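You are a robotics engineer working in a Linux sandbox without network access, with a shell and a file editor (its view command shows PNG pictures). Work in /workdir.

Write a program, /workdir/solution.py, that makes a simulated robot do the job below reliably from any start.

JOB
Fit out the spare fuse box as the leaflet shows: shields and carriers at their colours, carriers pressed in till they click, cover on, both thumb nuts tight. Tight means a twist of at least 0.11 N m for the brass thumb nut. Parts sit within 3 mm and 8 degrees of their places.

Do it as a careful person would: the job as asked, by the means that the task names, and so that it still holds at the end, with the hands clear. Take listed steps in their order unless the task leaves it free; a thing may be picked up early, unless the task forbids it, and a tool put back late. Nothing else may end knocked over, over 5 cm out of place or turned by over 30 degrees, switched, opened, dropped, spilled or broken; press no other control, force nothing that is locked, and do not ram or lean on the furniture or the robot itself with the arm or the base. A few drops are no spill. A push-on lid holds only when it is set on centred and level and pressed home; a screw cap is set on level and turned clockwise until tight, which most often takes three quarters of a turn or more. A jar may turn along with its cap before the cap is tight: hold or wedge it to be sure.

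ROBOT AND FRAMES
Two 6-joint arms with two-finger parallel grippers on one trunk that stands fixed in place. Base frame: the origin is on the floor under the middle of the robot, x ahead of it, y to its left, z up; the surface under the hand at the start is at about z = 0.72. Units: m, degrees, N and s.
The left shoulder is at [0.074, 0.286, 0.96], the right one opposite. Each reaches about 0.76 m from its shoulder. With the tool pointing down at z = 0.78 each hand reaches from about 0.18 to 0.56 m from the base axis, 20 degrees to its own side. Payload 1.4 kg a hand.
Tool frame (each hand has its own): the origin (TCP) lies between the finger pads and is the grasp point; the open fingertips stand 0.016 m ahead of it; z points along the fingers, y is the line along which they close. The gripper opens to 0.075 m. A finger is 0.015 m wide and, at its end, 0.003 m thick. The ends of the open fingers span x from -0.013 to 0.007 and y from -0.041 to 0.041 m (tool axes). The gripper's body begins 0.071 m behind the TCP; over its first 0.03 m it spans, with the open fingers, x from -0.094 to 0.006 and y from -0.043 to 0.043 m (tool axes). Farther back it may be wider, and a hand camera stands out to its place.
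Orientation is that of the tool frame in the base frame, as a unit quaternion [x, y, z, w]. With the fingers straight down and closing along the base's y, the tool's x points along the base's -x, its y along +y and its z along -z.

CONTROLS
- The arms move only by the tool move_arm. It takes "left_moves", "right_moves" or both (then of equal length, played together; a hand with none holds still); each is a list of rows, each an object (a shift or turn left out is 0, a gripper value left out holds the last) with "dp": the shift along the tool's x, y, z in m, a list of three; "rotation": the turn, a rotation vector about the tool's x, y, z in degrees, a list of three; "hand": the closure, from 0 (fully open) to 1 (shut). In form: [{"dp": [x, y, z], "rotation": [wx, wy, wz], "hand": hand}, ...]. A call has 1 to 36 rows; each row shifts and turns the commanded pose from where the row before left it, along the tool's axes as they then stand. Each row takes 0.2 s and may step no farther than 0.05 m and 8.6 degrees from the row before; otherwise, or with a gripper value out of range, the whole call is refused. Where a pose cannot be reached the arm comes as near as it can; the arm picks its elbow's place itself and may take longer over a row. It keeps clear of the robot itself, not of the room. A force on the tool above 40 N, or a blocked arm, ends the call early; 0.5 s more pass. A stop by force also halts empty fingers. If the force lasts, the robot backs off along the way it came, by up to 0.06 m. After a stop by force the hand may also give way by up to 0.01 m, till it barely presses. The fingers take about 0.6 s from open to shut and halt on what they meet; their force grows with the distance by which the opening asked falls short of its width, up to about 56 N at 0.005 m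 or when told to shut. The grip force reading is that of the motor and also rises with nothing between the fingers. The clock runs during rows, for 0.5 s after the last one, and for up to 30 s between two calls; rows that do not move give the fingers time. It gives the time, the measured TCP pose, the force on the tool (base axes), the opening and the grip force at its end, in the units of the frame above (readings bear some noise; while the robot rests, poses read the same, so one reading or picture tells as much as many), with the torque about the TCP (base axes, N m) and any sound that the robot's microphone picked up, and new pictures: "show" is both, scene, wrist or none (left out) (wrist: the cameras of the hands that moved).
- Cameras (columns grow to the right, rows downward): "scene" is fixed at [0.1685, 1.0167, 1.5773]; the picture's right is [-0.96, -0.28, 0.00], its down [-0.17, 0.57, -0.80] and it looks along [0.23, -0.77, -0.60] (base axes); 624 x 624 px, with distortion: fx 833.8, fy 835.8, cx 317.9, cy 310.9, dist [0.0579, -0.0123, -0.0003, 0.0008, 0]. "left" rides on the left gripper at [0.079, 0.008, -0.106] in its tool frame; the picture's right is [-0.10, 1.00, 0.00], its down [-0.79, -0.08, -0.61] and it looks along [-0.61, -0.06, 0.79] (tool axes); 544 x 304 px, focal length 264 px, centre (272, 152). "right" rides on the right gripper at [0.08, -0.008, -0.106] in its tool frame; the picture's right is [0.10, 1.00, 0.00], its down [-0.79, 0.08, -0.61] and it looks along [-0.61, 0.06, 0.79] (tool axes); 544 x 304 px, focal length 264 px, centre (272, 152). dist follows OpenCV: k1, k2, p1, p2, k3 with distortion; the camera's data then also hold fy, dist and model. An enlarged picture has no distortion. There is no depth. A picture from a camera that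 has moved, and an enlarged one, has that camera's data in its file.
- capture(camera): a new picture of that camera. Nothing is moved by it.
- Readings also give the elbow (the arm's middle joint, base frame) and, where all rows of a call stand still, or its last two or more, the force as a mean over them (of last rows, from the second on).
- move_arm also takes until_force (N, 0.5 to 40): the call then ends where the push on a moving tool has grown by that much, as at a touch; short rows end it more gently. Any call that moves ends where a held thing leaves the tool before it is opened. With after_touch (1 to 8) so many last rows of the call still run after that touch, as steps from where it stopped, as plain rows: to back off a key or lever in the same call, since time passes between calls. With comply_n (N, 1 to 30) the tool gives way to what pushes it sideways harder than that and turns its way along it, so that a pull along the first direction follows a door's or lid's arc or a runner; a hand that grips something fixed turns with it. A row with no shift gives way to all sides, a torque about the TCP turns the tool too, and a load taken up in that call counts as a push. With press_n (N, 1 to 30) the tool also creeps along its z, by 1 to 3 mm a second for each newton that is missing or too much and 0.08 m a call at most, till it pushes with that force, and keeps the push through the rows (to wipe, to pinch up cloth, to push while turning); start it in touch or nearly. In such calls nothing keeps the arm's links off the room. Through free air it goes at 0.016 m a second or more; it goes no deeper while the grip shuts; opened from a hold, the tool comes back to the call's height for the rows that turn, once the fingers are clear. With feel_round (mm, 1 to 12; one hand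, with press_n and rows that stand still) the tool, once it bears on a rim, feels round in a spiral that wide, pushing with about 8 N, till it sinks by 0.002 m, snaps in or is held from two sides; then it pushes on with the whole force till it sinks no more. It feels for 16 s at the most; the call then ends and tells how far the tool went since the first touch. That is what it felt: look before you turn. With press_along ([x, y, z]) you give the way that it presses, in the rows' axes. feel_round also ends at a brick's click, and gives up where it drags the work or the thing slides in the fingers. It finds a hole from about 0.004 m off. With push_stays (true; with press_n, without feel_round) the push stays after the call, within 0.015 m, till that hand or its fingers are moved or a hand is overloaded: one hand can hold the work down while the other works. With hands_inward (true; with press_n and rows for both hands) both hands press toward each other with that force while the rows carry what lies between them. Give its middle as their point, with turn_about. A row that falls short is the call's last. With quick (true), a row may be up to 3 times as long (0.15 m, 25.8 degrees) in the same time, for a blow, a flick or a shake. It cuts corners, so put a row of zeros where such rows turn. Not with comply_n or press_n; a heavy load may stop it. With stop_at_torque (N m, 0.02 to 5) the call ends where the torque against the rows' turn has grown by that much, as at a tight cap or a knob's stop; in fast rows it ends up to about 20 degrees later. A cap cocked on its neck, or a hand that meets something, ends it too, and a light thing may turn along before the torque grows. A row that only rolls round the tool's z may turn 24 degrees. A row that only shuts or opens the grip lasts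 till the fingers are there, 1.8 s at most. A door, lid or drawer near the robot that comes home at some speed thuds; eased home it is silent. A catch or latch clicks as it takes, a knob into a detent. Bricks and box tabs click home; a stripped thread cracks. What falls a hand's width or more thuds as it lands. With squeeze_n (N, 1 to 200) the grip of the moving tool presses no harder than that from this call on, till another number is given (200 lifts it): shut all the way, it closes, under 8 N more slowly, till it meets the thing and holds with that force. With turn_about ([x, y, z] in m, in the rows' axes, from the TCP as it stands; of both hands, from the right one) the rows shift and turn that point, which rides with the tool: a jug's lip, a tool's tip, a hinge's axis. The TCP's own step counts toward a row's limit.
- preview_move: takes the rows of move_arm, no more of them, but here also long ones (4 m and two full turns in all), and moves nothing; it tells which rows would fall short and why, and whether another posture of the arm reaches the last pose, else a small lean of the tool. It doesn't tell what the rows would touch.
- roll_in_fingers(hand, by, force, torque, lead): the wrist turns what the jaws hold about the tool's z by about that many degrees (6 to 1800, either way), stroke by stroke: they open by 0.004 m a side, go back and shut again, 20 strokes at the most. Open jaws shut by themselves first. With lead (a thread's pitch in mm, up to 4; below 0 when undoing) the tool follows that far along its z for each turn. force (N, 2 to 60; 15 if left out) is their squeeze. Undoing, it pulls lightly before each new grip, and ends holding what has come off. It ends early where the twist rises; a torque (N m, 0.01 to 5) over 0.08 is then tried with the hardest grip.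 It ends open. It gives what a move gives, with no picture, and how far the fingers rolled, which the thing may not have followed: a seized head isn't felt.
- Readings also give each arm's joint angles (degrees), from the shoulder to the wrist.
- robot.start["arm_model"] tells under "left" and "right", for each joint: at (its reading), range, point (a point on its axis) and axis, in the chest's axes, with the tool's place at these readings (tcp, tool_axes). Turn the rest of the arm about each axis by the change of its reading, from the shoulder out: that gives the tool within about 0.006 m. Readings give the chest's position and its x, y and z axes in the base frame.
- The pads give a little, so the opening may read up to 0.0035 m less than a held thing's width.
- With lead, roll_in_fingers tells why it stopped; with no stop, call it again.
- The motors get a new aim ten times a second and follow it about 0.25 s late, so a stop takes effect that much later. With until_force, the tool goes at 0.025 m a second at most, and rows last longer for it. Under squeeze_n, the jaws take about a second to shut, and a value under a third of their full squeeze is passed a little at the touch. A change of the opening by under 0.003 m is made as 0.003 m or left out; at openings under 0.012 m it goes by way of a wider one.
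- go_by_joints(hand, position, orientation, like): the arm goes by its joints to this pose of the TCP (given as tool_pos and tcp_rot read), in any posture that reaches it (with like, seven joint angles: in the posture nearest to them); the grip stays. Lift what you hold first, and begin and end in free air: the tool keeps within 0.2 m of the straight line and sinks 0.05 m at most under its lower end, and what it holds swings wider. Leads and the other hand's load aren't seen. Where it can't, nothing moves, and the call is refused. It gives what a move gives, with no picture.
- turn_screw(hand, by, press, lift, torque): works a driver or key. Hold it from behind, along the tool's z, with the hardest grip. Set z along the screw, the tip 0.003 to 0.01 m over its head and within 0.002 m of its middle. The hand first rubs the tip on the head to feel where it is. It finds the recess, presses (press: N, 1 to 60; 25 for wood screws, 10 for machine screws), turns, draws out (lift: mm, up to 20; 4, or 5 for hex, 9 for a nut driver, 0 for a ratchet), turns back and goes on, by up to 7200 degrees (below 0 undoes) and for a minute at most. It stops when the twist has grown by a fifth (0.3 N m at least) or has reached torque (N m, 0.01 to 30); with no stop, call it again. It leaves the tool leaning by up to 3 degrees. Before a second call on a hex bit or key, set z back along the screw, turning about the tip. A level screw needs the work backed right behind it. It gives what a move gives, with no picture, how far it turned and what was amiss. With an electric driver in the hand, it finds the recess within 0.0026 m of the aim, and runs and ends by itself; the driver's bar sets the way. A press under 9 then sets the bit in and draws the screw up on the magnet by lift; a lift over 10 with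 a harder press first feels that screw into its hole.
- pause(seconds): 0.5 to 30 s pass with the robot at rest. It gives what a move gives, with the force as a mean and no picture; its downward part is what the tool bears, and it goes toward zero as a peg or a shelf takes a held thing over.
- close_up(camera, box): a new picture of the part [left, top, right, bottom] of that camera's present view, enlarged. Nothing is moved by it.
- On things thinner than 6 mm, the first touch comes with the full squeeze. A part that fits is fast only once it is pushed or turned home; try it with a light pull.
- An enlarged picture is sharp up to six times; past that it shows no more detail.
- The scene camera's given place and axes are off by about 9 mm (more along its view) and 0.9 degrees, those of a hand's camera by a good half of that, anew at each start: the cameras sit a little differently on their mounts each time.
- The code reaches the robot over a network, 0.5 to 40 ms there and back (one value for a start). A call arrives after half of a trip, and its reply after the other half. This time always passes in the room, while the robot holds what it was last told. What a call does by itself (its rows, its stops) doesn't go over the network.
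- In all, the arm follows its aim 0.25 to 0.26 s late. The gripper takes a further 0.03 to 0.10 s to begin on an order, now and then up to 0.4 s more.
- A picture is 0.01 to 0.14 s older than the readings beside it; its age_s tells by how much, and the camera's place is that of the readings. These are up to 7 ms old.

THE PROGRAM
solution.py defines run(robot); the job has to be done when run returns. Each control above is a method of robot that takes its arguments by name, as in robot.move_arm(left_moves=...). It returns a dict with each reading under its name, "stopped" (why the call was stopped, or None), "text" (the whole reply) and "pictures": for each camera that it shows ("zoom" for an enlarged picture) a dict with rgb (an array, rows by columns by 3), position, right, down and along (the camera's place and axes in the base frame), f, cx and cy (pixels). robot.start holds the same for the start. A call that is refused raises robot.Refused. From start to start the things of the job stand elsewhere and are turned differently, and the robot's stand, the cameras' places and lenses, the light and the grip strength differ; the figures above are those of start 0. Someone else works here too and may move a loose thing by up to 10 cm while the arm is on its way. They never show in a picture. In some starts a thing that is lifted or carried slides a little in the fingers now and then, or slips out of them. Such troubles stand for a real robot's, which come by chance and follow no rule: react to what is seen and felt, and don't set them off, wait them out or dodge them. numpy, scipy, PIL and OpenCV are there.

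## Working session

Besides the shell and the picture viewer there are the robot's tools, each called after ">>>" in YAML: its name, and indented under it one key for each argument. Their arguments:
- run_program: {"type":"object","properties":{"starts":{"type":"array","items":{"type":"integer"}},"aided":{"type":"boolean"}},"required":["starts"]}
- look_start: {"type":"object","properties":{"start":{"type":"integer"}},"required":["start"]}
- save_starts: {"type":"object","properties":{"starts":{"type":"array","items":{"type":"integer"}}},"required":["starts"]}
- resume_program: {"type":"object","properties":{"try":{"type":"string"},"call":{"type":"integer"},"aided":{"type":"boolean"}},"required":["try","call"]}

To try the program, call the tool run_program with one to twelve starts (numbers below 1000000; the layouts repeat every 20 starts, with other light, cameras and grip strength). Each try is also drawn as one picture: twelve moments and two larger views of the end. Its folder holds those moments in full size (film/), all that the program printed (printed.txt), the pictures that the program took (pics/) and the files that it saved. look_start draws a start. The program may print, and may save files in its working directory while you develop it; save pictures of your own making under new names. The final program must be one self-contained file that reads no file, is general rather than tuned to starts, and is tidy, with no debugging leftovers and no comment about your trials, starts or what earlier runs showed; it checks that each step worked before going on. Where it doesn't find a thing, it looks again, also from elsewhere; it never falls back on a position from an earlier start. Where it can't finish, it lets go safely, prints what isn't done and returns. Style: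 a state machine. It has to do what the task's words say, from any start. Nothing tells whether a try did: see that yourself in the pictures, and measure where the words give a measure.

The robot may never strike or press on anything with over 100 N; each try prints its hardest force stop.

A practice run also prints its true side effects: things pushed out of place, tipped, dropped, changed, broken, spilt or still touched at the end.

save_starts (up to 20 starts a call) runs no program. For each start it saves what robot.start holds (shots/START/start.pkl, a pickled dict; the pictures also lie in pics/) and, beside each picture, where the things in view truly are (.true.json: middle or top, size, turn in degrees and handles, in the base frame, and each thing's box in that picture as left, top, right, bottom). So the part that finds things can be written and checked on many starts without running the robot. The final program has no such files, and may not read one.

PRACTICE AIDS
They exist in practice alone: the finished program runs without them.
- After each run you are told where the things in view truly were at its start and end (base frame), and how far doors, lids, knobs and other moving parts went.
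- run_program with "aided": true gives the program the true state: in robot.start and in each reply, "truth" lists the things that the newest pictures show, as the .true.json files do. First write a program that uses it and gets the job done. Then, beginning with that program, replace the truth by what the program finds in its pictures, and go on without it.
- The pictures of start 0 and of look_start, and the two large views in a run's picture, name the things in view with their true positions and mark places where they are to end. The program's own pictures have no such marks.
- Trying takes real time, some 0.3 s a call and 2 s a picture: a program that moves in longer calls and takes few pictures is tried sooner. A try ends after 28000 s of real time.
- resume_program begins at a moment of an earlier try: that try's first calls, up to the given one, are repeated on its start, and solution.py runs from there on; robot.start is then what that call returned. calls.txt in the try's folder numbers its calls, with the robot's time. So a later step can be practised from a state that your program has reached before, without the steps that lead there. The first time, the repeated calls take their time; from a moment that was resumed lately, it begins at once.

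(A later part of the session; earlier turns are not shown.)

```bash
cd /workdir && cat src/d_shapes* src/g_plan*
```

```text
# ---------------------------------------------------------------- the kit

TABLE = 0.720           # heights in m
TRAY = TABLE + 0.004
PLATE = TABLE + 0.020
PITCH = 32.0            # between the base's ways, mm
STUD = 106.0            # from the middle of the ways to each stud, mm
TIP = 9.0               # the studs stand so many mm out of the cover
THREAD = 5.6            # and a nut sinks to this height before its thread takes
WAYS = ('white', 'white', 'blue', 'yellow', 'red', 'green')     # counted from the main switch

SIDE_WALLS = [((x, -117, 0), (x + 2, 117, 41)) for x in (-32, 30)]        # the cover's
END_WALLS = [((-32, y, 0), (32, y + 2, 41)) for y in (-117, 115)]
ROOF = (-32, -117, 39), (32, 117, 41)
HANDLE = (-7, -24, 41), (7, 24, 53)


def way_y(way):
    return (way - 2.5) * PITCH


def block(lo, hi):
    return Solid.box(np.array(lo) * MM, np.array(hi) * MM)


@functools.cache
def base_shape(shields=(), covered=False):
    """Origin on the plate amid the ways; x away from the labels, y away from the switch."""
    s = Shape(3.5)
    for y in map(way_y, () if covered else shields):
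        s.box((-24, y - 12, 4), (24, y + 12, 12), outline=False, without=((2, -1),), tag='shield')
        for x in (-14, 14):
            s.patch(x - 2, x + 2, y - 4.75, y + 4.75, 12, step=2.5, sign=1, tag='shield')
    if covered:
        s.box((-32, -117, 0), (32, 117, 41), outline=False, tag='plate')
        s.box(*HANDLE, outline=False, margin=2, tag='handle')
    for way in range(6):
        y = way_y(way)
        s.patch(-51.95, -39.75, y - 11.1, y + 11.1, 0.2, sign=-1, step=2, tag='label')
    s.box((-54.8, -173.3, -6), (54.8, 124.5, 0.2), outline=False, without=((2, -1),), solid=False,
          tag='plate')
    s.patch(-27.45, 27.45, -95.45, 95.45, 4, tag='frame', step=5)
    s.patch(-24.6, 24.6, -92.55, 92.55, 4, tag='frame', step=5)
    for k in range(5):
        y = (k - 2) * PITCH
        for side in (-1, 1):
            s.line((-24.6, y + side * 3.5, 4), (24.6, y + side * 3.5, 4), side * Y, Z, tag='frame')
        s.solids.append(block((-24.5, y - 3.3, 0), (24.5, y + 3.3, 3.7)))
    for side in (-1, 1):
        s.patch(side * 14.05 - 2.1, side * 14.05 + 2.1, -85.8, 85.8, 0.2, tag='bus')
        s.rod(0, side * STUD, 1, 41, 2.85, step=2, tag='stud')
        s.rod(0, side * STUD, 42, 48, 2.85, step=1, tag='stud')
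        s.ring(0, side * STUD, 50, 2, 10, tag='tip', margin=0)
        s.solids.append(block((-1.9, side * STUD - 1.9, 0), (1.9, side * STUD + 1.9, 49)))
    s.solids.append(block((-41, -168, 0), (41, -124, 26)))
    return s.done()


def shield_shape():
    s = Shape(2)
    s.box((-24, -12, 0), (24, 12, 12), outline=False, tag='body')
    for x in (-14, 14):
        s.patch(x - 2, x + 2, -4.75, 4.75, 12, step=1.2, margin=0.4, sign=1, tag='mark')
    s.paint('own', Z, (-20.5, -8, -3, 3, 8, 20.5), (-8.5, 0, 8.5), [12])
    for side in (-1, 1):
        s.paint('hole', Z, [side * 14], (-2.5, 0, 2.5), [12])
        s.paint('own', side * Y, (-20, -10, 0, 10, 20), [side * 12], (4, 8))
        s.paint('own', side * X, [side * 24], (-8, 0, 8), (4, 8))
    return s.done()


def carrier_shape():
    s = Shape(2)
    s.box((-22, -10, 0), (22, 10, 14), 1.5, tag='body', without=((2, 1),))
    s.box((-22, -10, 14), (22, 10, 22), 1.5, tag='body', without=((2, -1),))
    s.patch(-12, 12, -2, 2, 22, step=1.5, margin=0.4, tag='mark')
    for side in (-1, 1):
        s.line((-20, side * 9.8, 14), (20, side * 9.8, 14), Z, side * Y, tag='seam')
        s.line((side * 21.8, -8, 14), (side * 21.8, 8, 14), Z, side * X, tag='seam')
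        s.box((side * 14 - 1, -3.75, -18), (side * 14 + 1, 3.75, 0), without=((2, 1),), step=1.5,
              tag='blade')
        s.paint('own', side * Y, (-18, -12, -6, 0, 6, 12, 18), [side * 10], [17.6])
        s.paint('own', side * X, [side * 22], (-6, 0, 6), [17.6])
        s.paint('pale', side * Y, (-18, -9, 0, 9, 18), [side * 10], (5, 10.5))
        s.paint('pale', side * X, [side * 22], (-6, 0, 6), (5, 10.5))
    s.paint('own', Z, (-18, -12, -6, 0, 6, 12, 18), (-5.7, 5.7), [22])
    s.paint('window', Z, (-9, -4.5, 0, 4.5, 9), [0], [22])
    return s.done()


def cover_shape():
    s = Shape(4)
    s.box((-32, -117, 0), (32, 117, 41), outline=False, solid=False, tag='body')
    s.box(*HANDLE, outline=False, margin=2, tag='handle')
    s.solids += [block(*wall).moved(np.eye(4), -0.3 * MM) for wall in (*SIDE_WALLS, *END_WALLS, ROOF)]
    for z in (0, 39):
        s.patch(-30, 30, -115, 115, z, face=-Z, step=8, tag='inside')
    s.paint('wall', -Z, (-25, 25), range(-110, 111, 44), [0])
    for side in (-1, 1):
        s.ring(0, side * STUD, 41, 3.65, 16, sign=1, tag='mark')
        s.paint('hole', Z, (-1, 0, 1), [side * STUD], [41])
        s.paint('own', Z, (-25, -12, 12, 25), side * np.array([45, 65, 85, 110]), [41])
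        s.paint('wall', side * X, [side * 32], range(-110, 111, 44), (6, 35))
    return s.done()


def nut_shape():
    s = Shape(1.5)
    s.ring(0, 0, 12.1, 9.55, 32, tag='body')
    s.ring(0, 0, 12.1, 3.43, 16, tag='mark')
    s.ring(0, 0, 1, 10.1, 32, face=-Z, wall=True, outline=True, tag='body')
    s.rod(0, 0, 1, 11, 10.1, step=0.9, tag='body')
    s.solids.append(block((-6.5, -6.5, 1.5), (6.5, 6.5, 11.5)))
    s.paint('own', Z, (-5.6, 5.6), (-3.6, 0, 3.6), [12])
    s.paint('own', Z, (-3.6, 0, 3.6), (-5.6, 5.6), [12])
    s.paint('hole', Z, (-0.8, 0.8), (-0.8, 0.8), [12])
    for out in (X, Y, -X, -Y):
        s.paint('wall', out, [10 * out[0]], [10 * out[1]], (2, 6, 10))
    return s.done()


def rack_shape():
    s = Shape(3)
    s.box((-21.5, -92, -19), (21.5, 92, 0), outline=False, without=((2, -1),), tag='body')
    for x, out in ((-16, X), (-12, -X), (12, X), (16, -X)):
        s.line((x, -90, 0), (x, 90, 0), out, Z, sign=-1, tag='mark')
    return s.done()


class Kind:
    """A sort of part: its edges, and boxes in mm for its body and for what is gripped when it stands.

    When it has fallen it is gripped by its body or by one of its `walls`, clear of its `limbs`.
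    """

    def __init__(self, name, shape, body, handle=None, walls=(), limbs=(), top_heavy=0):
        self.name, self.shape = name, shape
        self.lo, self.hi = np.array(body) * MM
        self.middle, self.size = (self.lo + self.hi) / 2, self.hi - self.lo
        self.balance = self.middle + top_heavy * MM * Z
        self.solid, self.handle = Solid.box(self.lo, self.hi), corners(*(handle or body)) * MM
        self.holds = [corners(*box) * MM for box in (body, *walls)]
        self.limbs = [block(*box) for box in (*walls, *limbs)]


BASE = base_shape()
SHIELD = Kind('shield', shield_shape(), ((-24, -12, 0), (24, 12, 12)), ((-24, -12, 5.8), (24, 12, 12)))
CARRIER = Kind('carrier', carrier_shape(), ((-22, -10, 0), (22, 10, 22)), ((-22, -10, 8), (22, 10, 22)),
               limbs=[((x - 1, -3.75, -18), (x + 1, 3.75, 0)) for x in (-14, 14)])
COVER = Kind('cover', cover_shape(), ((-32, -117, 0), (32, 117, 41)), ((-7, -24, 43), (7, 24, 53)),
             SIDE_WALLS, (*END_WALLS, ROOF, HANDLE), top_heavy=9)
NUT = Kind('nut', nut_shape(), ((-10, -10, 0), (10, 10, 12)), ((-10, -10, 3.5), (10, 10, 12)))
RACK = Kind('rack', rack_shape(), ((-21.5, -92, -19), (21.5, 92, 0)))
FRAME = block((-28, -96, -1), (28, 96, 4))      # the ribs round the shields' pockets
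BASE_SOLIDS = (block((-55, -174, -20), (55, 125, 0)), FRAME,
               block((-42, -170, 0), (42, -122, 34)), block((-3, STUD - 3, 0), (3, STUD + 3, 50)),
               block((-3, -STUD - 3, 0), (3, -STUD + 3, 50)))
LEAFLET = block((175, -190, -20), (400, 150, 300))      # room kept free behind the base


# ---------------------------------------------------------------- the hand

OPEN = 0.075
FINGERTIP = np.array([6, 0, 15.5]) * MM     # the pads' corner on the camera's side
HEEL = np.array([-7.8, 0, 14]) * MM         # and on the other
FINGER = ((15.5, -7.8, 2.6), (-11.6, -29.5, 7.6), (-45, -57, 21.5), (-70, -70, 25))  # z, far x, thickness


def fingers_shape(gap):
    s = Shape(1.5)
    for side in (-1, 1):
        tip, end, near, kink, root, corner, heel, far = (
            (x, side * (y + gap / MM / 2), z) for x, y, z in (
                (6, 0.8, 15.5), (6, 2.3, 15.5), (6.15, 3.3, 12.3), (6.25, 7.6, -12.3),
                (6.35, 21.5, -45.7), (6, 0, 15.3), (-7.8, 0, 14), (-48.5, 1.6, -35.7)))
        s.line(tip, end, Z, X, sign=1, step=0.3, margin=0.2)
        s.line(near, kink, side * Y, X, sign=1)
        s.line(kink, root, side * Y, X, sign=1, step=2)
        s.line(corner, heel, Z, -side * Y, sign=1, step=1)
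        s.line(heel, far, Z - X, -side * Y, sign=1, step=2.5)
    return s.done()


def finger_sections(gap):
    """The corners of each convex piece of the two fingers."""
    for side in (-1, 1):
        for pair in zip(FINGER, FINGER[1:]):
            yield np.array([(x * MM, side * (gap / 2 + y * MM), z * MM)
                            for z, far, thick in pair for x in (far, 6.5) for y in (0, thick)])


def hand_solids(gap):
    return [*map(Solid.around, finger_sections(gap)), block((-94, -65, -101), (8, 65, -62))]


@functools.cache
def hand_points(gap_mm):
    """Points all over the fingers, the gripper's body and the camera."""
    z, far, thick = np.array(FINGER[::-1]).T
    points = [(x, side * (gap_mm / 2 + y), h)
              for h in 15.5 - np.arange(22) ** 1.46
              for x in np.linspace(np.interp(h, z, far), 6.5, int((25 - h) / 5) + 2)
              for y in (0, np.interp(h, z, thick)) for side in (-1, 1)]
    points += itertools.product(np.linspace(-94, 8, 9), np.linspace(-50, 50, 9), (-68, -105, -150))
    points += itertools.product([-94], np.linspace(-50, 50, 9), range(-75, -140, -7))
    points += itertools.product((54, 79, 104), (-32, -16, 0, 16, 32), (-81, -106, -131))
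    return np.array(points) * MM




# ---------------------------------------------------------------- choosing a grip

SPARE = 0.012           # the fingers come down this much wider than a part
LET_GO = 0.005          # and open by this much to leave it


def clearance(T, gap, solids):
    """The least distance from the hand at T to these bodies and to the trays' floor."""
    P = apply(T, hand_points(round(gap / MM)))
    near = (solid for solid in solids if solid.depth(T[:3, 3]) > -0.2)
    return min([P[:, 2].min() - TRAY + 0.002] + [-solid.depth(P).max() for solid in near])


class Grip:
    """A way to hold a box of a part: the tool's pose in the part's frame, and the width between the pads."""

    def __init__(self, stance, box, yaw, lean, aside=0.0, depth=None):
        self.yaw, self.lean, self.aside = yaw, lean, aside
        stance = turn(Z, -yaw) @ stance
        box = apply(stance, box)
        lo, hi = box.min(0), box.max(0)
        bottom = lo[2] if depth is None else max(lo[2] + 0.004 + 0.003 * bool(aside), hi[2] - depth)
        hand = hand_pose((0, 0, 0), 0, lean)
        tips = apply(hand, (FINGERTIP, HEEL))
        middle = (lo + hi) / 2 - 0.6 * tips[0] - 0.4 * tips[1]
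        hand[:3, 3] = middle[0] + aside, middle[1], bottom - tips[:, 2].min()
        self.T, (self.length, self.width, _), self.depth = inv(stance) @ hand, hi - lo, hi[2] - bottom
        self.shallow = depth is not None and depth < 0.012

    @property
    def cost(self):
        """Deep grips across the short way of a part, with a little lean, hold best."""
        return abs(self.lean - 10) / 25 + abs(self.width - 0.02) * 30 + abs(self.aside) * 200 + 2 * self.shallow


LEANS = (-30, -20, -10, 0, 10, 20, 28, 35)


def nut_grip(yaw, lean):
    grip = Grip(np.eye(4), NUT.handle, 0, lean)
    grip.yaw, grip.T = yaw, turn(Z, yaw) @ grip.T
    return grip


def fitting_grips(part):
    """The grips with which a standing part can be put in its place."""
    if part.kind is NUT:
        return [nut_grip(yaw, lean) for yaw in range(0, 360, 30) for lean in LEANS]
    yaws = range(0, 360, 180 if part.kind is COVER else 90)
    return [Grip(np.eye(4), part.kind.handle, yaw, lean) for yaw in yaws for lean in LEANS]


def salvage_grips(part):
    """The grips with which a part can be lifted from wherever it lies."""
    stances = [S for S in STANCES if S[2, :3] @ part.T[2, :3] > 0.45]
    asides = {COVER: (0,), NUT: (0,)}.get(part.kind, (0, 0.006, -0.006, 0.014, -0.014))
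    depths = (0.018,) if part.kind in (NUT, COVER) else (0.018, 0.008)
    choices = itertools.product(stances, part.kind.holds, range(0, 360, 90), (-38, *LEANS, 42), asides, depths)
    return [grip for grip in itertools.starmap(Grip, choices)
            if grip.width + SPARE < OPEN and abs(grip.aside) < grip.length / 3]


def strain(arm, T, gap, solids, steepest=44, brush=2):
    """How hard it is to work at a tool pose and above it; infinite where it can't be done.

    The hand may tilt by `steepest` degrees, and the soft arm may brush things by `brush` mm.
    """
    tilt = 180 - tilt_of(T)
    room = arm.room(T) if tilt < steepest else 0
    if room > 3.5:
        room = min(room, arm.room(shift(z=0.085) @ T) + 1)
    free = clearance(T, gap, solids) / MM if room > 3.5 else -np.inf
    if free < -brush:
        return np.inf
    return (max(0, 14 - room) / 5 + max(0, 4 - free) / 2 + max(0, 1 - free) * 4
            + abs(heading_of(T)) / 200 + max(0, tilt - 44) / 6)


class Plan:
    """An arm, its grip on a part, and where and how it leaves the part."""

    def __init__(self, cost=np.inf, arm=None, part=None, grip=None, goal=None, side=0, spin=0):
        self.cost, self.arm, self.part, self.grip = cost, arm, part, grip
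        self.goal, self.side, self.spin = goal, side, turn(Z, spin)


class Planner:
    """Finds the easiest way to take one part to a goal; `misses` are the grips that have failed on it."""

    def __init__(self, arms, part, grips, solids, misses=()):
        self.arms, self.part, self.solids, self.misses = arms, part, solids, misses
        self.grips, self.known = sorted(grips, key=lambda grip: grip.cost), {}

    def pick_cost(self, arm, grip):
        part = self.part
        if part is not arm.held and (arm, grip) not in self.known:
            solids = self.solids + [limb.moved(part.T) for limb in part.kind.limbs if part.lying]
            self.known[arm, grip] = (grip.cost + self.misses.count((arm.side, grip.yaw)) ** 2
                                     + strain(arm, part.T @ grip.T, grip.width + SPARE, solids, brush=2 + 3 * part.fallen))
        return self.known.get((arm, grip), 0.0)

    def plan(self, goal, world, limit=np.inf):
        """The best plan to a goal; it has no arm if none costs less than the limit."""
        best, entries = Plan(limit), goal.entries(world)
        spins = range(0, 360, 30 if self.part.kind is NUT else 180)
        for grip, arm, side, spin in itertools.product(self.grips, self.arms, entries, spins):
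            if grip.cost >= best.cost:
                continue
            cost = self.pick_cost(arm, grip) + goal.bother(grip, side)
            if cost < best.cost:
                cost += max(strain(arm, T @ turn(Z, spin) @ grip.T, grip.width + LET_GO, self.solids, goal.steepest)
                            for T in entries[side])
            if cost < best.cost:
                best = Plan(cost, arm, self.part, grip, goal, side, spin)
        return best
```

```bash
cd /workdir && cat src/e_arm*
```

```text
# ---------------------------------------------------------------- the arms

JOINTS = [0, 1, 3, 4, 5, 6]             # among the seven readings
ELBOW = 2
STIFFNESS = np.radians([80, 80, 80, 10, 10, 10])        # N m a degree
DOWN = np.diag([-1.0, 1, -1])
CLEAR = 0.81            # the hands and their loads travel at this height, over the studs


class Setback(Exception):
    """A step did not go as meant; the job takes stock and tries again."""


def hand_pose(p, yaw=0.0, lean=0.0):
    """Fingers down, the camera on the robot's side at yaw 0; the hand leans to the camera's side."""
    return pose(p, rot(Z, yaw) @ rot(Y, -lean) @ DOWN)


def heading_of(T):
    return yaw_of(T @ pose(R=DOWN))


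class Chain:
    """An arm's joints, as the robot's own model gives them."""

    def __init__(self, start, side):
        model = start['arm_model'][side]
        chest = pose(start['chest position'], square(np.array(start['chest axes']).T))
        self.zero = np.array(model['at'])[JOINTS]
        self.low, self.high = np.array(model['range'])[JOINTS].T
        self.points = apply(chest, np.array(model['point'])[JOINTS])
        self.axes = unit(np.array(model['axis'])[JOINTS] @ chest[:3, :3].T)
        self.tool = chest @ pose(model['tcp'], square(np.array(model['tool_axes']).T))

    def forward(self, q):
        """The tool's pose, and its shift and turn for a degree of each joint."""
        T, axes, points = np.eye(4), [], []
        for axis, point, angle in zip(self.axes, self.points, q - self.zero):
            axes.append(T[:3, :3] @ axis)
            points.append(apply(T, point))
            R = rot(axis, angle)
            T = T @ pose(point - R @ point, R)
        T = T @ self.tool
        return T, np.radians(np.c_[np.cross(axes, T[:3, 3] - np.array(points)), axes].T)

    def inverse(self, goal, q):
        stretched = 0
        for _ in range(30):
            T, J = self.forward(q)
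            miss = np.r_[goal[:3, 3] - T[:3, 3], rotvec(goal[:3, :3] @ T[:3, :3].T)]
            if np.abs(miss).max() < 2e-6:
                return q
            step = np.linalg.solve(J.T @ J + 1e-10 * np.eye(6), J.T @ miss)
            q = q + step * min(1, 25 / np.abs(step).max())
            stretched += q[ELBOW] < 18
            if stretched == 4:
                break
            q[ELBOW] = max(q[ELBOW], 18)
        return None

    def room(self, q):
        """Degrees to the nearest limit; a nearly straight elbow counts as one."""
        return min((q - self.low).min(), (self.high - q).min(), (q[ELBOW] - 24) / 2)


class Lag:
    """How many degrees the joints come to rest short of their aims, learnt by a Kalman filter.

    It learns each joint's friction and sag, and by what twist the robot's aim differs from ours.
    """

    FRICTION = np.array([0.33, 0.34, 0.56, 0.7, 0.58, 0.58])
    LOAD = np.array([0, 140, 80, 0, 0, 0])
    NOISE = np.array([0.12, 0.2, 0.28, 0.25, 0.15, 0.16])
    DRIFT = np.array([0.04, 0.08, 0.12, 0.12, 0.04, 0.04])

    def __init__(self, chain):
        self.chain, self.x = chain, np.zeros(18)
        self.cov = np.diag(np.r_[[0.08] * 6, [0.15] * 6, [0] * 6] ** 2)

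    def forget_aim(self):
        self.x[12:], self.cov[12:], self.cov[:, 12:] = 0, 0, 0
        self.cov[12:, 12:] = np.diag(spread(0.7, 0.1) ** 2)

    def model(self, q, way):
        T, J = self.chain.forward(q)
        H = np.c_[np.diag(way), np.eye(6), np.linalg.solve(J, lever(T[:3, 3] - (0.4, 0, 0.85)))]
        return way * (self.FRICTION - self.LOAD * J[2]) + H @ self.x, H

    def learn(self, path, aim, q):
        """Take in where the joints came to rest at the end of a path through free air."""
        way = np.sign(path[-1] - path[-2])
        steady = np.cumprod(way * np.diff(path, axis=0)[::-1] >= 0, axis=0)
        run = (way * steady * np.diff(path, axis=0)[::-1]).sum(0)
        lag, H = self.model(q, way)
        miss = aim - q - lag
        self.cov[6:12, 6:12] += np.diag(self.DRIFT ** 2) * (min(np.ptp(path, axis=0).max() / 30, 1) + 0.02)
        k = run > 0.3
        doubt = H[k] @ self.cov @ H[k].T + np.diag(self.NOISE[k] ** 2)
        if k.any() and miss[k] @ np.linalg.solve(doubt, miss[k]) < 60:
            gain = self.cov @ H[k].T @ np.linalg.inv(doubt)
            self.x, self.cov = self.x + gain @ miss[k], self.cov - gain @ H[k] @ self.cov


class Arm:
    """One arm with its hand and camera. Poses are true ones, as far as the camera has taught.

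    The joints are springs with friction, so each is aimed past its goal by its lag, and is
    aimed at where it stands when it is to stay.
    """

    def __init__(self, robot, side):
        self.robot, self.side, self.sign = robot, side, 1 if side == 'left' else -1
        self.chain = Chain(robot.start, side)
        self.stand, self.offsets, self.lag = np.zeros(3), np.zeros(6), Lag(self.chain)
        self.sightings, self.wide = [], View(robot.start['pictures'][side])
        self.held, self.in_hand = None, None        # a part, and its pose in the tool's frame
        self.clicked = self.slipped = False
        self.read(robot.start)
        self.lose_step()
        picture = robot.start['pictures'][side]
        axes = np.array([picture[k] for k in ('right', 'down', 'along')]).T
        self.mount = inv(self.tool) @ pose(picture['position'], square(axes))
        self.finger_mount, self.mount_cov = self.mount, np.diag(spread(4, 0.4) ** 2)

    # -- where it is

    def read(self, reply):
        self.reply = reply
        q = np.array(reply[self.side + '_joint angles'])[JOINTS]
        T, J = self.chain.forward(q)
        J, miss = J[:3], np.array(reply[self.side + '_tool_pos']) - T[:3, 3]
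        self.q = q + J.T @ np.linalg.solve(J @ J.T + 1e-6 * np.eye(3), miss)
        self.gap = reply[self.side + '_finger_gap']
        self.clicked |= any(line.startswith('heard') and 'snap' in line for line in reply['text'].splitlines())
        self.twist = reply[self.side + '_moment'][2]

    def forward(self, q):
        T, J = self.chain.forward(q + self.offsets)
        return pose(self.stand) @ T, J

    def inverse(self, T, near=None):
        """The readings at which the tool is at T, or None."""
        if near is None:
            out = T[:3, 3] - self.chain.points[0]
            heading = np.degrees(np.arctan2(out[1], out[0]))
            roll = wrap(heading - heading_of(T))
            near = np.array([-self.sign * heading, 45, 70, 55, 90, -self.sign * roll])
        q = self.chain.inverse(pose(-self.stand) @ T, near + self.offsets)
        return None if q is None else q - self.offsets

    def room(self, *poses):
        """The least joint room at these tool poses; below 0 if one is out of reach."""
        qs = (self.inverse(T) for T in poses)
        return min(-9 if q is None else self.chain.room(q) for q in qs)

    @property
    def tool(self):
        return self.forward(self.q)[0]

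    @property
    def camera(self):
        return self.tool @ self.mount

    # -- moving

    def send(self, aims, rest=0, **options):
        """Aim the joints at each of these angles in turn, then wait `rest` rows.

        The robot rounds each row, so what is rounded off is made up for in the next one.
        """
        rows, longest = [], np.array([0.04, np.radians(20 if options.get('quick') else 8)])
        for aim in aims:
            for n in itertools.count(1):
                poses = [self.chain.forward(q)[0] for q in np.linspace(self.aim, aim, n + 1)]
                if all((norm(untwist(inv(a) @ b).reshape(2, 3)) < longest).all() for a, b in zip(poses, poses[1:])):
                    break
            for T in poses[1:]:
                step = untwist(inv(self.aimed) @ T)
                dp, rotation = step[:3].round(4), np.degrees(step[3:]).round(2)
                rows.append({'dp': dp.tolist(), 'rotation': rotation.tolist()})
                self.aimed = self.aimed @ twist(np.r_[dp, np.radians(rotation)])
            self.aim = np.array(aim)
        rows += [{}] * rest
        for k in range(0, len(rows), 36):
            self.play(rows[k:k + 36], **options)

    def lose_step(self):
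        """The robot has changed its aim; till it is known again, take it to be where the tool is."""
        self.aim, self.aimed, self.in_step = self.q.copy(), self.chain.forward(self.q)[0], False

    def play(self, rows, **options):
        try:
            self.read(self.robot.move_arm(**{self.side + '_moves': rows}, **options))
            trouble = self.reply['stopped']
        except self.robot.Refused as refusal:
            trouble = str(refusal)
        if trouble:
            self.slipped |= 'left the tool' in trouble
            self.lose_step()
            raise Setback(trouble)

    def led(self, path):
        """The aims that draw the joints along a path against their friction."""
        stays = np.abs(path - self.q).max(0) < 0.1
        way, aims = np.zeros(6), []
        for q, step in zip(path[1:], np.diff(path, axis=0)):
            way = np.where(stays | (np.abs(step) < 0.01), way, np.sign(step))
            if not aims:
                aims.append(self.q + self.lag.model(self.q, 0.8 * way)[0])
            aims.append(np.where(stays, self.q, q) + self.lag.model(q, way)[0])
        return aims

    def path_to(self, goal, pace, start):
        """Joint angles along a straight line to a tool pose, `pace` m apart."""
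        here = self.forward(start)[0]
        close = norm(untwist(inv(here) @ goal)[3:]) < 0.5
        end = self.inverse(goal, start if close else None)
        if end is None or self.chain.room(end) < 1.5:
            raise Setback(f'the {self.side} hand does not reach there')
        n = int(max(norm(goal[:3, 3] - here[:3, 3]), np.abs(end - start).max() * 0.005) / pace) + 1
        path = []
        for s in np.arange(1, n + 1) / n:
            q = start + s * (end - start)
            T = pose(here[:3, 3] + s * (goal - here)[:3, 3], self.forward(q)[0][:3, :3])
            on_line = self.inverse(T, q)
            path.append(q if on_line is None or self.chain.room(on_line) < 1.5 else on_line)
        return path

    def move(self, *goals, pace=0.025, rest=3, free=True):
        """Go straight to each tool pose in turn; `free` if nothing is touched on the way."""
        path = [self.q]
        for goal in goals:
            path += self.path_to(goal, pace, path[-1])
        path = np.array(path)
        self.send(self.led(path), rest)
        if free and rest:
            self.lag.learn(path, self.aim, self.q)

    def rise(self, by, **options):
        """Go straight up, or as nearly so as the joints allow."""
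        goal = shift(z=by) @ self.tool
        if self.room(goal) > 1.5:
            return self.move(goal, **options)
        J = self.forward(self.q)[1] * np.array([1, 1, 1, 0.05, 0.05, 0.05])[:, None]
        step = np.linalg.solve(J.T @ J + 1e-7 * np.eye(6), J[2] * by)
        end = np.clip(self.q + step, self.chain.low + 2, self.chain.high - 2)
        self.send(self.led(np.linspace(self.q, end, 5)), rest=3)

    def holds_fast(self):
        """Whether a light pull upward leaves the held part where it is."""
        low = self.tool[2, 3]
        self.rise(0.01, pace=0.005, free=False)
        P('  pull', (self.tool[2, 3] - low) / MM)
        return self.tool[2, 3] - low < 0.004

    def travel(self, goal):
        """Go up, over and down to a tool pose."""
        points = hand_points(round(self.gap / MM))
        if self.held:
            points = np.r_[points, apply(self.in_hand, self.held.kind.shape.P)]
        dip = lambda T: max(0, CLEAR - apply(T, points)[:, 2].min())
        ends = [shift(z=dip(T)) @ T for T in (self.tool, goal)]
        if np.abs(untwist(inv(self.tool) @ goal) / spread(40, 15)).max() < 1:
            ends = []
        elif self.room(ends[0]) < 1.5:
            self.rise((ends.pop(0) - self.tool)[2, 3])
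        elif self.held:
            more = max(dip(self.forward(q)[0]) for q in self.path_to(ends[1], 0.03, self.inverse(ends[0])))
            higher = [shift(z=more) @ T for T in ends]
            ends = higher if more > 0.01 and self.room(*higher) > 3 else ends
        self.move(*ends, goal, pace=0.03, rest=4)

    def park(self):
        self.travel(hand_pose((0.3, self.sign * 0.44, 0.95)))

    def hover(self, place):
        """Bring the held part to a pose in free air."""
        self.move(place @ inv(self.in_hand), pace=0.012)

    def lead(self, *places, pace=0.002, rest=2):
        """Lead the held part through these poses; the soft joints give way where it touches."""
        self.move(*(T @ inv(self.in_hand) for T in places), pace=pace, rest=rest, free=False)

    def bend(self, newtons, point, q):
        """How far past `q` the joints are aimed so that a point of the tool presses straight down."""
        T, J = self.forward(q)
        rate = J[2] + np.cross(J[3:].T, T[:3, :3] @ point)[:, 2]
        return self.lag.model(q, np.zeros(6))[0] - newtons * np.degrees(rate) / STIFFNESS

    def push(self, newtons, point, since):
        self.send(np.linspace(self.aim, self.q + self.bend(newtons, point, since), 5)[1:], rest=3)

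    def swing(self, axis, grip, heading):
        """Carry the hand round the z axis of a frame to a heading; `grip` is its pose in that frame."""
        start, path = heading_of(self.tool), [self.q]
        for angle in np.linspace(start, heading, int(abs(heading - start) / 13) + 2)[1:]:
            path.append(self.inverse(axis @ turn(Z, angle - heading_of(axis @ grip)) @ grip, path[-1]))
            if path[-1] is None or self.chain.room(path[-1]) < 1.5:
                raise Setback(f'the {self.side} hand does not get round')
        self.send(self.led(np.array(path)), rest=1, quick=True)

    def get_in_step(self):
        """In free air, make the robot's own aim known again, after a call that has changed it."""
        self.lose_step()
        self.read(self.robot.go_by_joints(
            hand=self.side, position=self.aimed[:3, 3].tolist(), like=np.insert(self.q, 2, 0).tolist(),
            orientation=Rotation.from_matrix(self.aimed[:3, :3]).as_quat().tolist()))
        self.in_step = not self.reply['stopped']
        self.lag.forget_aim()

    def grip(self, gap, squeeze=None):
        """Open the fingers to a gap; at 0 they shut on what is there."""
        options = {} if squeeze is None else {'squeeze_n': squeeze}
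        self.play([{'hand': float(np.clip(1 - gap / OPEN, 0, 1))}, {}, {}], **options)

    # -- seeing

    def look(self, around=None, zoom=2):
        """A picture, or an enlarged one around a point in the camera's frame."""
        if around is None:
            return View(self.robot.capture(camera=self.side)['pictures'][self.side])
        size = np.array([self.wide.width, self.wide.height])
        part = size // 16 * round(16 / zoom)
        corner = np.clip(self.wide.project(np.asarray(around)) - part / 2, 0, size - part).astype(int)
        box = np.r_[corner, corner + part].tolist()
        return View(self.robot.close_up(camera=self.side, box=box)['pictures']['zoom'])

    def hiders(self):
        """The hand's own parts in the camera's frame."""
        return [s.moved(inv(self.mount), 0.5 * MM) for s in hand_solids(self.gap)]

    def find_fingers(self):
        """Learn how the camera sits on the hand from the outline of the open fingers."""
        guess, shape = inv(self.mount), fingers_shape(self.gap)
        view = self.look(apply(guess, (0.006, 0, -0.015)), 2)
        ray = unit(apply(guess, FINGERTIP))
        fits = [Fit([view], shape, guess, spread(4, 0.4), search=12, start=pose(ray * k * MM) @ guess)
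                for k in range(-14, 15, 2)]
        best = max(fits, key=lambda fit: fit.score)
        if best.score < 0.55:
            return False
        self.mount = self.finger_mount = inv(best.T)
        self.mount_cov = best.cov + np.diag(spread(0.3, 0.25) ** 2)
        return True

    def calibrate(self, base, fit):
        """Learn the joints' errors from one more sight of the base, which stands at `base`."""
        seen = base @ inv(fit.T)
        carry = np.kron(np.eye(2), base[:3, :3]) @ lever(inv(fit.T)[:3, 3])
        cov = 4 * carry @ fit.cov @ carry.T + np.diag(spread(0.7, 0.15) ** 2)
        self.sightings.append((self.q, seen, np.linalg.inv(cov)))
        prior = np.zeros((14, 14))
        prior[:8, :8] = np.diag(np.array([0.02, 0.02, 3, 1, 1, 3, 2, 3]) ** -2.0)
        prior[8:, 8:] = np.linalg.inv(self.mount_cov)
        x = np.r_[self.stand[:2], self.offsets, untwist(self.mount @ inv(self.finger_mount))]
        for _ in range(3):
            H, g = prior.copy(), -prior @ x
            for q, seen, weight in self.sightings:
                tool, joints = self.forward(q)
                camera = tool @ self.mount
                carry = lever((camera - tool)[:3, 3])
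                J = np.c_[np.eye(6)[:, :2], carry @ joints, carry @ np.kron(np.eye(2), tool[:3, :3])]
                miss = np.r_[(seen - camera)[:3, 3], rotvec(seen[:3, :3] @ camera[:3, :3].T)]
                trust = 1 / (1 + miss @ weight @ miss / 30) if len(self.sightings) > 5 else 1
                H, g = H + trust * J.T @ weight @ J, g + trust * J.T @ weight @ miss
            x = x + np.linalg.solve(H, g)
            self.stand, self.offsets = np.r_[x[:2], 0], x[2:8]
            self.mount = twist(x[8:]) @ self.finger_mount
```

```bash
cd /workdir && cat src/f_find*
```

```text
# ---------------------------------------------------------------- finding things

def tints(rgb):
    """How strongly colours are blue, yellow, red and green."""
    r, g, b = np.moveaxis(rgb, -1, 0)
    top = rgb.max(-1) + 15
    return {'blue': (b - r) / top - 0.5 * np.maximum(g - b, 0) / top,
            'yellow': (np.minimum(r, g) - b - np.abs(r - g)) / top,
            'red': (r - np.maximum(g, b) - 2 * np.maximum(g - b, 0)) / top,
            'green': (g - np.maximum(r, b)) / top * 1.5}


def blobs(field, levels, smallest=12):
    """Outlines of the patches in which a field passes each of the levels."""
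    for level in levels:
        mask = cv2.morphologyEx((field > level).astype(np.uint8), cv2.MORPH_OPEN, np.ones((3, 3)))
        for outline in cv2.findContours(mask, cv2.RETR_EXTERNAL, cv2.CHAIN_APPROX_SIMPLE)[0]:
            if cv2.contourArea(outline) >= smallest:
                yield cv2.convexHull(outline)[:, 0].astype(np.float32)


def centroid(outline):
    m = cv2.moments(outline)
    return np.array([m['m10'], m['m01']]) / m['m00']


def on_level(view, camera, uv, z):
    """Where the rays through pixels meet the level z."""
    rays = view.rays(uv) @ camera[:3, :3].T
    return camera[:3, 3] + rays * (z - camera[2, 3]) / np.minimum(rays[..., 2:], -0.02)


def on_table(point):
    return 0.2 < point[0] < 0.73 and abs(point[1]) < 0.72


def label_places():
    return np.array([(-45.85, way_y(way), 0) for way in range(6)]) * MM


def labels_agree(view, T, hiders):
    """Whether the coloured labels that show have their ways' colours, with the base at T."""
    votes = []
    for place, colour in zip(label_places(), WAYS):
        C = apply(T, place + np.array([(x, y, 0) for x in (-4.6, 4.6) for y in (-8, 0, 8)]) * MM)
        uv = view.project(C)
        free = view.inside(uv) & (C[:, 2] > 0.02)
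        for solid in hiders:
            free &= ~solid.hides(np.zeros(3), C)
        if free.sum() >= 3 and colour != 'white':
            tint = tints(np.median(view.colours(uv[free]), axis=0))
            votes.append(max(tint, key=tint.get) == colour and tint[colour] > 0.06)
    return sum(votes) >= 2 and sum(votes) > 0.6 * len(votes)


def find_base(view, camera, hiders, doubt):
    """The base's fit, from its row of coloured labels; `doubt` is that of the camera's pose."""
    spots = []
    for colour, field in tints(view.blurred(0.8)).items():
        for outline in blobs(field, (0.15, 0.3)):
            area = cv2.contourArea(on_level(view, camera, outline, PLATE)[:, :2].astype(np.float32))
            if 90 < area / MM ** 2 < 450:
                spots.append((WAYS.index(colour), on_level(view, camera, centroid(outline), PLATE)))
    places, guesses = label_places(), []
    for (i, a), (j, b) in itertools.combinations(sorted(spots, key=lambda s: s[0]), 2):
        if i < j and 0.8 < norm(b - a) / norm(places[j] - places[i]) < 1.25:
            R = rot(Z, np.degrees(np.arctan2(a[0] - b[0], b[1] - a[1])))
            T = pose((a + b) / 2 - R @ (places[i] + places[j]) / 2, R)
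            backing = {k for k, p in spots if norm(apply(T, places[k]) - p) < 0.007}
            guesses.append((len(backing) + (j - i) / 10, T))
    fits = []
    for _, T in sorted(guesses, key=lambda g: -g[0])[:6]:
        guess = inv(camera) @ T
        rough = Fit([view], BASE, guess, doubt, hiders, reach=5, tags=('label',))
        fit = Fit([view], BASE, guess, doubt, hiders, reach=5, start=rough.T)
        if fit.share('label')[0] > 0.5 and fit.score > 0.3 and labels_agree(view, fit.T, hiders):
            fits.append(fit)
    return max(fits, key=lambda fit: fit.score, default=None)


class Part:
    """A loose part: its sort, colour and pose, and how well it was seen."""

    def __init__(self, kind, colour, T, score=0.0, fallen=False):
        self.kind, self.colour, self.T, self.score, self.fallen = kind, colour, T, score, fallen
        self.place = None

    def __str__(self):
        return f'{self.colour} {self.kind.name}'

    @property
    def middle(self):
        return apply(self.T, self.kind.middle)

    @property
    def lying(self):
        return tilt_of(self.T) > 45

    def solid(self, grow=0.0):
        return self.kind.solid.moved(self.T, grow)


ON_SIDE = turn(X, 90)
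STANCES = (np.eye(4), ON_SIDE, turn(X, -90), turn(X, 180), turn(Y, 90), turn(Y, -90))      # on each face
RESTS = (   # a sort, its pose on a floor at z = 0, and the box in mm that shows as one patch
    (SHIELD, np.eye(4), (-24, -12, 0), (24, 12, 12)),
    (CARRIER, shift(z=0.019), (-22, -10, 14), (22, 10, 22)),
    (CARRIER, shift(z=0.019), (-22, -10, 0), (22, 10, 22)),
    (CARRIER, shift(z=0.010) @ ON_SIDE, (-22, -10, 14), (22, 10, 22)),
    (CARRIER, shift(z=0.010) @ ON_SIDE, (-22, -10, 0), (22, 10, 22)),
    (COVER, np.eye(4), (-32, -117, 40), (32, 117, 41)),
    (NUT, np.eye(4), (-8.5, -8.5, 0), (8.5, 8.5, 12)))


def paleness(rgb):
    return rgb.min(-1) / (rgb.max(-1) + 1)


def colour_name(kind, rgb):
    """The name of a colour that this sort of part may have, or None."""
    r, g, b = rgb
    if kind is NUT:
        return 'brass' if paleness(rgb) < 0.65 and 0.66 * r < g < 0.98 * r and b < g and r > 50 else None
    tint = tints(rgb)
    best = max(tint, key=tint.get)
    if kind is not COVER and tint[best] > 0.2:
        return best
    if paleness(rgb) > 0.72 and rgb.max() > 140:
        return 'cream' if kind is COVER else 'white'
    return None


def colour_of(view, kind, T, hiders=()):
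    """The colour of a part at T in the camera's frame; None unless its faces and marks look right."""
    faces = []
    for paint, normal, spots in kind.shape.faces:
        C = apply(T, spots)
        uv, facing = view.project(C), -unit(C.mean(0)) @ T[:3, :3] @ normal
        free = view.inside(uv)
        for solid in hiders:
            free &= ~solid.hides(np.zeros(3), C)
        if facing > 0.4 and free.mean() > 0.6:
            faces.append((facing * free.sum(), paint, view.colours(uv[free])))
    painted = lambda name: [rgb for _, paint, rgb in sorted(faces, key=lambda f: -f[0]) if paint == name]
    if not painted('own'):
        return None
    own = np.median(painted('own')[0], axis=0)
    even = lambda rgb: np.mean(norm(rgb - np.median(rgb, axis=0)) < 0.3 * rgb.max() + 10) > 0.75
    marks = [np.sort(rgb.max(1))[:2].mean() < 0.75 * own.max() for rgb in painted('hole')]
    marks += [paleness(grey) > 0.6 and norm(grey - own) > 0.25 * own.max() and even(rgb)
              for rgb in painted('window') for grey in [np.median(rgb, axis=0)]]
    marks = marks or [np.median(paleness(rgb)) > 0.65 and np.median(rgb) > 130 and even(rgb)
                      for rgb in painted('pale')[:1]]
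    if not (marks and all(marks) and even(painted('own')[0])):
        return None
    name = colour_name(kind, own)
    shaded = [colour_name(kind, np.median(rgb, axis=0)) for rgb in painted('own')[1:] + painted('hole')]
    return 'yellow' if name == 'white' and shaded.count('yellow') > len(shaded) / 2 else name


def convincing(fit):
    """Whether both a part's outline and its smaller marks were found."""
    body, count = fit.share('body')
    marks = max(fit.share('mark', 'blade')[0], fit.share('inside')[0], fit.share('handle')[0] - 0.2)
    return count >= 25 and body > 0.55 and fit.score > 0.64 and marks > 0.45


def outline_of(view, kind, T):
    return cv2.convexHull(view.project(apply(T, corners(kind.lo, kind.hi))).astype(np.float32))


def stands_out(view, kind, T):
    """Whether a pale part at T is paler than what lies around it."""
    outline = outline_of(view, kind, T).round().astype(np.int32)
    masks = [cv2.fillConvexPoly(np.zeros((view.height, view.width), np.uint8), outline, 1)]
    masks += [cv2.dilate(masks[0], np.ones((size, size))) for size in (7, 11)]
    light = view.blurred(0.7).min(-1)
    return np.percentile(light[masks[2] > masks[1]], 75) < 0.78 * np.percentile(light[masks[0] > 0], 80)


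def patch_guesses(view, camera, outline, rest):
    """Poses in which a resting part would show as this patch, each with its overlap."""
    kind, stance, lo, hi = rest
    box = apply(stance, corners(lo, hi) * MM)
    middle, area, back = box.mean(0), cv2.contourArea(outline), inv(camera)
    spot = on_level(view, camera, centroid(outline), TRAY - 0.001 + middle[2])
    if not on_table(spot):
        return []
    guesses = []
    for yaw in [0] if kind is NUT else range(0, 180, 3 if kind is COVER else 9):
        T = pose(spot, rot(Z, yaw)) @ pose(-middle)
        shown = cv2.convexHull(view.project(apply(back @ T, box)).astype(np.float32))[:, 0]
        size = cv2.contourArea(shown)
        if not 0.3 < area / size < 2.2:
            return []
        common = cv2.intersectConvexConvex(shown, outline)[0]
        guesses.append((common / (size + area - common), yaw))
    overlap, yaw = max(guesses)
    ways = (0, 180) if kind is CARRIER and tilt_of(stance) > 45 else (0,)
    slides = (0, -0.02, 0.02, -0.04, 0.04) if kind is COVER else (0,)
    return [(overlap, pose(spot, rot(Z, yaw + way)) @ shift(y=slide) @ pose(-middle) @ stance)
            for way in ways for slide in slides]


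def find_parts(view, camera, hiders):
    """All loose parts that a picture shows resting in the trays or on the table."""
    rgb = view.blurred(0.7)
    fields = [(field, (0.2, 0.35), (SHIELD, CARRIER)) for field in tints(rgb).values()]
    fields.append((rgb.min(-1), range(120, 245, 20), (SHIELD, CARRIER, COVER, NUT)))
    fields.append(((rgb[..., 1] - rgb[..., 2]) / (rgb.max(-1) + 15), (0.15, 0.3, 0.42), (NUT,)))
    guesses = []
    for field, levels, kinds in fields:
        for outline in blobs(field, levels, 60):
            for rest in RESTS:
                if rest[0] in kinds:
                    guesses += [(overlap, rest[0], T) for overlap, T in
                                patch_guesses(view, camera, outline, rest) if overlap > 0.5]
    tried, found = [], []
    for _, kind, T in sorted(guesses, key=lambda g: -g[0]):
        if any(k is kind and norm((T - U)[:3, 3]) < 0.004 and abs(T[:3, 0] @ U[:3, 0]) > 0.97
               and T[:3, 2] @ U[:3, 2] > 0.9 for k, U in tried):
            continue
        tried.append((kind, T))
        fit = Fit([view], kind.shape, inv(camera) @ T, resting_doubt(kind, T), hiders, 3.5, 10 if kind is COVER else 5)
        if convincing(fit):
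            colour = colour_of(view, kind, fit.T, hiders)
            if colour in ('white', 'cream') and not stands_out(view, kind, fit.T):
                colour = None
            if colour or kind is CARRIER:
                found.append((Part(kind, colour, camera @ fit.T, fit.score), outline_of(view, kind, fit.T)))
    kept = []
    for part, outline in sorted(found, key=lambda f: -f[0].score - 0.05 * bool(f[0].colour)):
        if all(cv2.intersectConvexConvex(outline, other)[0] < 0.5 * min(map(cv2.contourArea, (outline, other)))
               for _, other in kept):
            kept.append((part, outline))
    return [part for part, _ in kept if part.colour]


def resting_doubt(kind, T):
    """How a resting part may differ from a guess: along the floor much, off it little."""
    up = np.abs(T[2, :3]) > 0.7
    return np.r_[np.where(up, 3 * MM, 10 * MM), np.radians(np.where(up & (kind is not NUT), 10, 1))]


# ---------------------------------------------------------------- finding a fallen part

def edge_field(view):
    """Each pixel's edge as a vector at twice its angle, of length 1 where the edge is clear."""
    gx, gy = (cv2.Sobel(view.blurred(0.6), -1, dx, 1 - dx, scale=0.25) for dx in (1, 0))
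    field = np.stack([(gx * gx - gy * gy).sum(-1), 2 * (gx * gy).sum(-1)], -1)
    return field / (norm(field)[..., None] + 16 ** 2)


def paint_field(view, colour):
    """How much each pixel looks like a colour, from -1 to 1."""
    rgb = view.blurred(0.8)
    r, g, b = np.moveaxis(rgb + 1, -1, 0) / (rgb.max(-1) + 15)
    if colour == 'brass':
        signs = (g - b - 0.25) / 0.1, (g / r - 0.66) / 0.05, (1 - g / r) / 0.05
    elif colour == 'white':
        signs = (paleness(rgb) - 0.72) / 0.08, (rgb.max(-1) / np.median(rgb.max(-1)) - 1) / 0.3
    elif colour == 'cream':
        warm = np.maximum((g - b - 0.03) / 0.04, (rgb.min(-1) - 210) / 20)
        signs = (g / r - 0.86) / 0.05, (paleness(rgb) - 0.55) / 0.08, warm
    else:
        signs = [(tints(rgb)[colour] - 0.2) / 0.1]
    return np.clip(np.min(signs, axis=0), -1, 1)


@functools.cache
def aspects(shape):
    """Ways to look at a shape, some of its edge samples, and which of these show from each way."""
    ways = unit(np.random.default_rng(0).normal(size=(600, 3)))
    k = np.arange(0, len(shape.P), len(shape.P) // 130 + 1)
    return ways, k, np.array([np.isin(k, shape.seen_from(0.25 * way)[0]) for way in ways])


class Hunt:
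    """Looks in one picture for a part that may lie any way up, with a swarm of poses.

    A pose of the swarm is a rotation R and the place p of the part's middle, in the camera's frame.
    """

    def __init__(self, view, camera, part, hiders, solids):
        self.view, self.camera, self.kind, self.hiders, self.solids = view, camera, part.kind, hiders, solids
        self.rng = np.random.default_rng(0)
        rays = view.rays(np.indices((view.width, view.height)).T.reshape(-1, 2))
        hidden = np.any([solid.hides(np.zeros(3), rays) for solid in hiders], axis=0)
        self.free = cv2.erode(np.float32(~hidden).reshape(view.height, view.width), np.ones((3, 3)))
        self.edges = edge_field(view) * self.free[..., None]
        self.paints = {paints: paint_field(view, colour) * self.free
                       for paints, colour in ((('own', 'wall'), part.colour), (('pale',), 'cream'))}

    def at(self, field, C):
        uv = self.view.project(C).astype(np.float32)
        return cv2.remap(field, uv[..., 0], uv[..., 1], cv2.INTER_LINEAR)

    def merits(self, R, p, blur):
        """How well poses agree with the edges and the colours, and with what else stands there."""
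        kind, shape = self.kind, self.kind.shape
        placed = lambda P: (P - kind.middle) @ R.transpose(0, 2, 1) + p[:, None]
        ways, k, shows = aspects(shape)
        eye = unit(-np.einsum('nji,nj->ni', R, p))
        P = shape.P[k] + 0.7 * shape.out[k] * shape.radius[k, None]
        C = placed(P)
        t = placed(P + shape.along[k]) - C
        u, v = np.moveaxis(t[..., :2] - C[..., :2] * t[..., 2:] / C[..., 2:], -1, 0)
        edge = self.at(cv2.GaussianBlur(self.edges, (0, 0), blur), C) * max(1, blur / 1.5)
        found = (edge[..., 0] * (v * v - u * u) - edge[..., 1] * 2 * u * v) / (u * u + v * v + 1e-9)
        weight = shows[(eye @ ways.T).argmax(1)] * np.minimum(np.hypot(u, v), 1) / shows.sum(1).mean()
        merit = (weight * (np.minimum(found, 0.8) - 0.25 * self.at(self.free, C))).sum(1)
        for paints, field in self.paints.items():
            faces = [(spots, np.maximum(eye @ normal, 0)) for paint, normal, spots in shape.faces if paint in paints]
            agreed = sum(facing * self.at(field, placed(spots)).sum(1) for spots, facing in faces)
            merit += 0.25 * agreed / (sum(facing * len(spots) for spots, facing in faces) + 2)
        lowest = apply(self.camera, placed(kind.holds[0]))[..., 2].min(1)
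        inside = sum(solid.depth(apply(self.camera, p)) > -0.002 for solid in self.solids)
        return merit - 20 * np.maximum(TABLE - 0.004 - lowest, 0) - inside

    def shaken(self, R, p, steps):
        """The poses moved at random, their corners by about so many mm."""
        size, d = self.kind.size, self.rng.normal(size=(len(p), 7)) * steps[:, None] * MM
        R = R @ Rotation.from_rotvec(2 * d[:, :3] / np.sqrt(size @ size - size ** 2)).as_matrix()
        return R, p * (1 + 4 * d[:, 6:]) + np.einsum('nij,nj->ni', R, d[:, 3:6] * (0.6 + size / 0.08))

    def seeds(self, near, count=30000):
        """Poses that put the part's colour on pixels of that colour, most of them near a point."""
        view, camera, kind, rng = self.view, self.camera, self.kind, self.rng
        uv = np.indices((view.width, view.height)).T.reshape(-1, 2)
        weight = np.exp(-norm((on_level(view, camera, uv, PLATE) - near)[:, :2]) / 0.06)
        weight *= (self.paints['own', 'wall'].ravel() > 0.3) + 1e-6
        uv = rng.choice(uv, count, p=weight / weight.sum())
        stances = rng.choice([T[:3, :3] for T in STANCES if np.abs(T[2, :3]) @ kind.size < 0.1], count)
        R = camera[:3, :3].T @ Rotation.from_rotvec(rng.uniform(0, 2 * np.pi, (count, 1)) * Z).as_matrix() @ stances
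        R = self.shaken(R, np.zeros((count, 3)), np.full(count, 9))[0]
        spots = np.concatenate([spots for paint, _, spots in kind.shape.faces if paint in ('own', 'wall')])
        spots = np.einsum('nij,nj->ni', R, rng.choice(spots - kind.middle, count))
        up = camera[2, :3]
        heights = TABLE + rng.uniform(0, 0.035, count) + np.abs(up @ R) @ kind.size / 2 + spots @ up
        return R, apply(inv(camera), on_level(view, camera, uv, heights[:, None])) - spots

    def best(self, near):
        """The likeliest pose of the part as a fit, and its merit."""
        R, p = self.seeds(near)
        merits = self.merits(R, p, 3.5)
        for k in range(14):
            kept, blur = int(1500 * 0.72 ** k) + 10, 1 + 2.5 * 0.75 ** k
            tries = 8000 // kept
            parents = np.repeat(np.argsort(-merits)[:kept], tries)
            steps = blur * self.rng.uniform(0.2, 1.5, len(parents)) * (np.arange(len(parents)) % tries > 0)
            R, p = self.shaken(R[parents], p[parents], steps)
            merits = self.merits(R, p, blur)
            heirs = np.arange(kept) * tries + merits.reshape(kept, tries).argmax(1)
            R, p, merits = R[heirs], p[heirs], merits[heirs]
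        guesses = (righted(self.kind, self.camera @ pose(*one) @ pose(-self.kind.middle)) for one in zip(p, R))
        fits = [Fit([self.view], self.kind.shape, inv(self.camera) @ T, spread(5, 8), self.hiders, 2.5) for T in guesses]
        T = np.array([fit.T @ pose(self.kind.middle) for fit in fits])
        return max(zip(fits, self.merits(T[:, :3, :3], T[:, :3, 3], 1)), key=lambda pair: pair[0].score + pair[1])


def righted(kind, T):
    """Of the poses in which a shield or a nut looks the same, the most nearly upright and square."""
    if kind in (SHIELD, NUT) and T[2, 2] < 0:
        T = T @ shift(z=kind.size[2]) @ turn(X, 180)
    return T @ turn(Z, -np.degrees(np.arctan2(T[2, 0], T[2, 1]))) if kind is NUT else T
```

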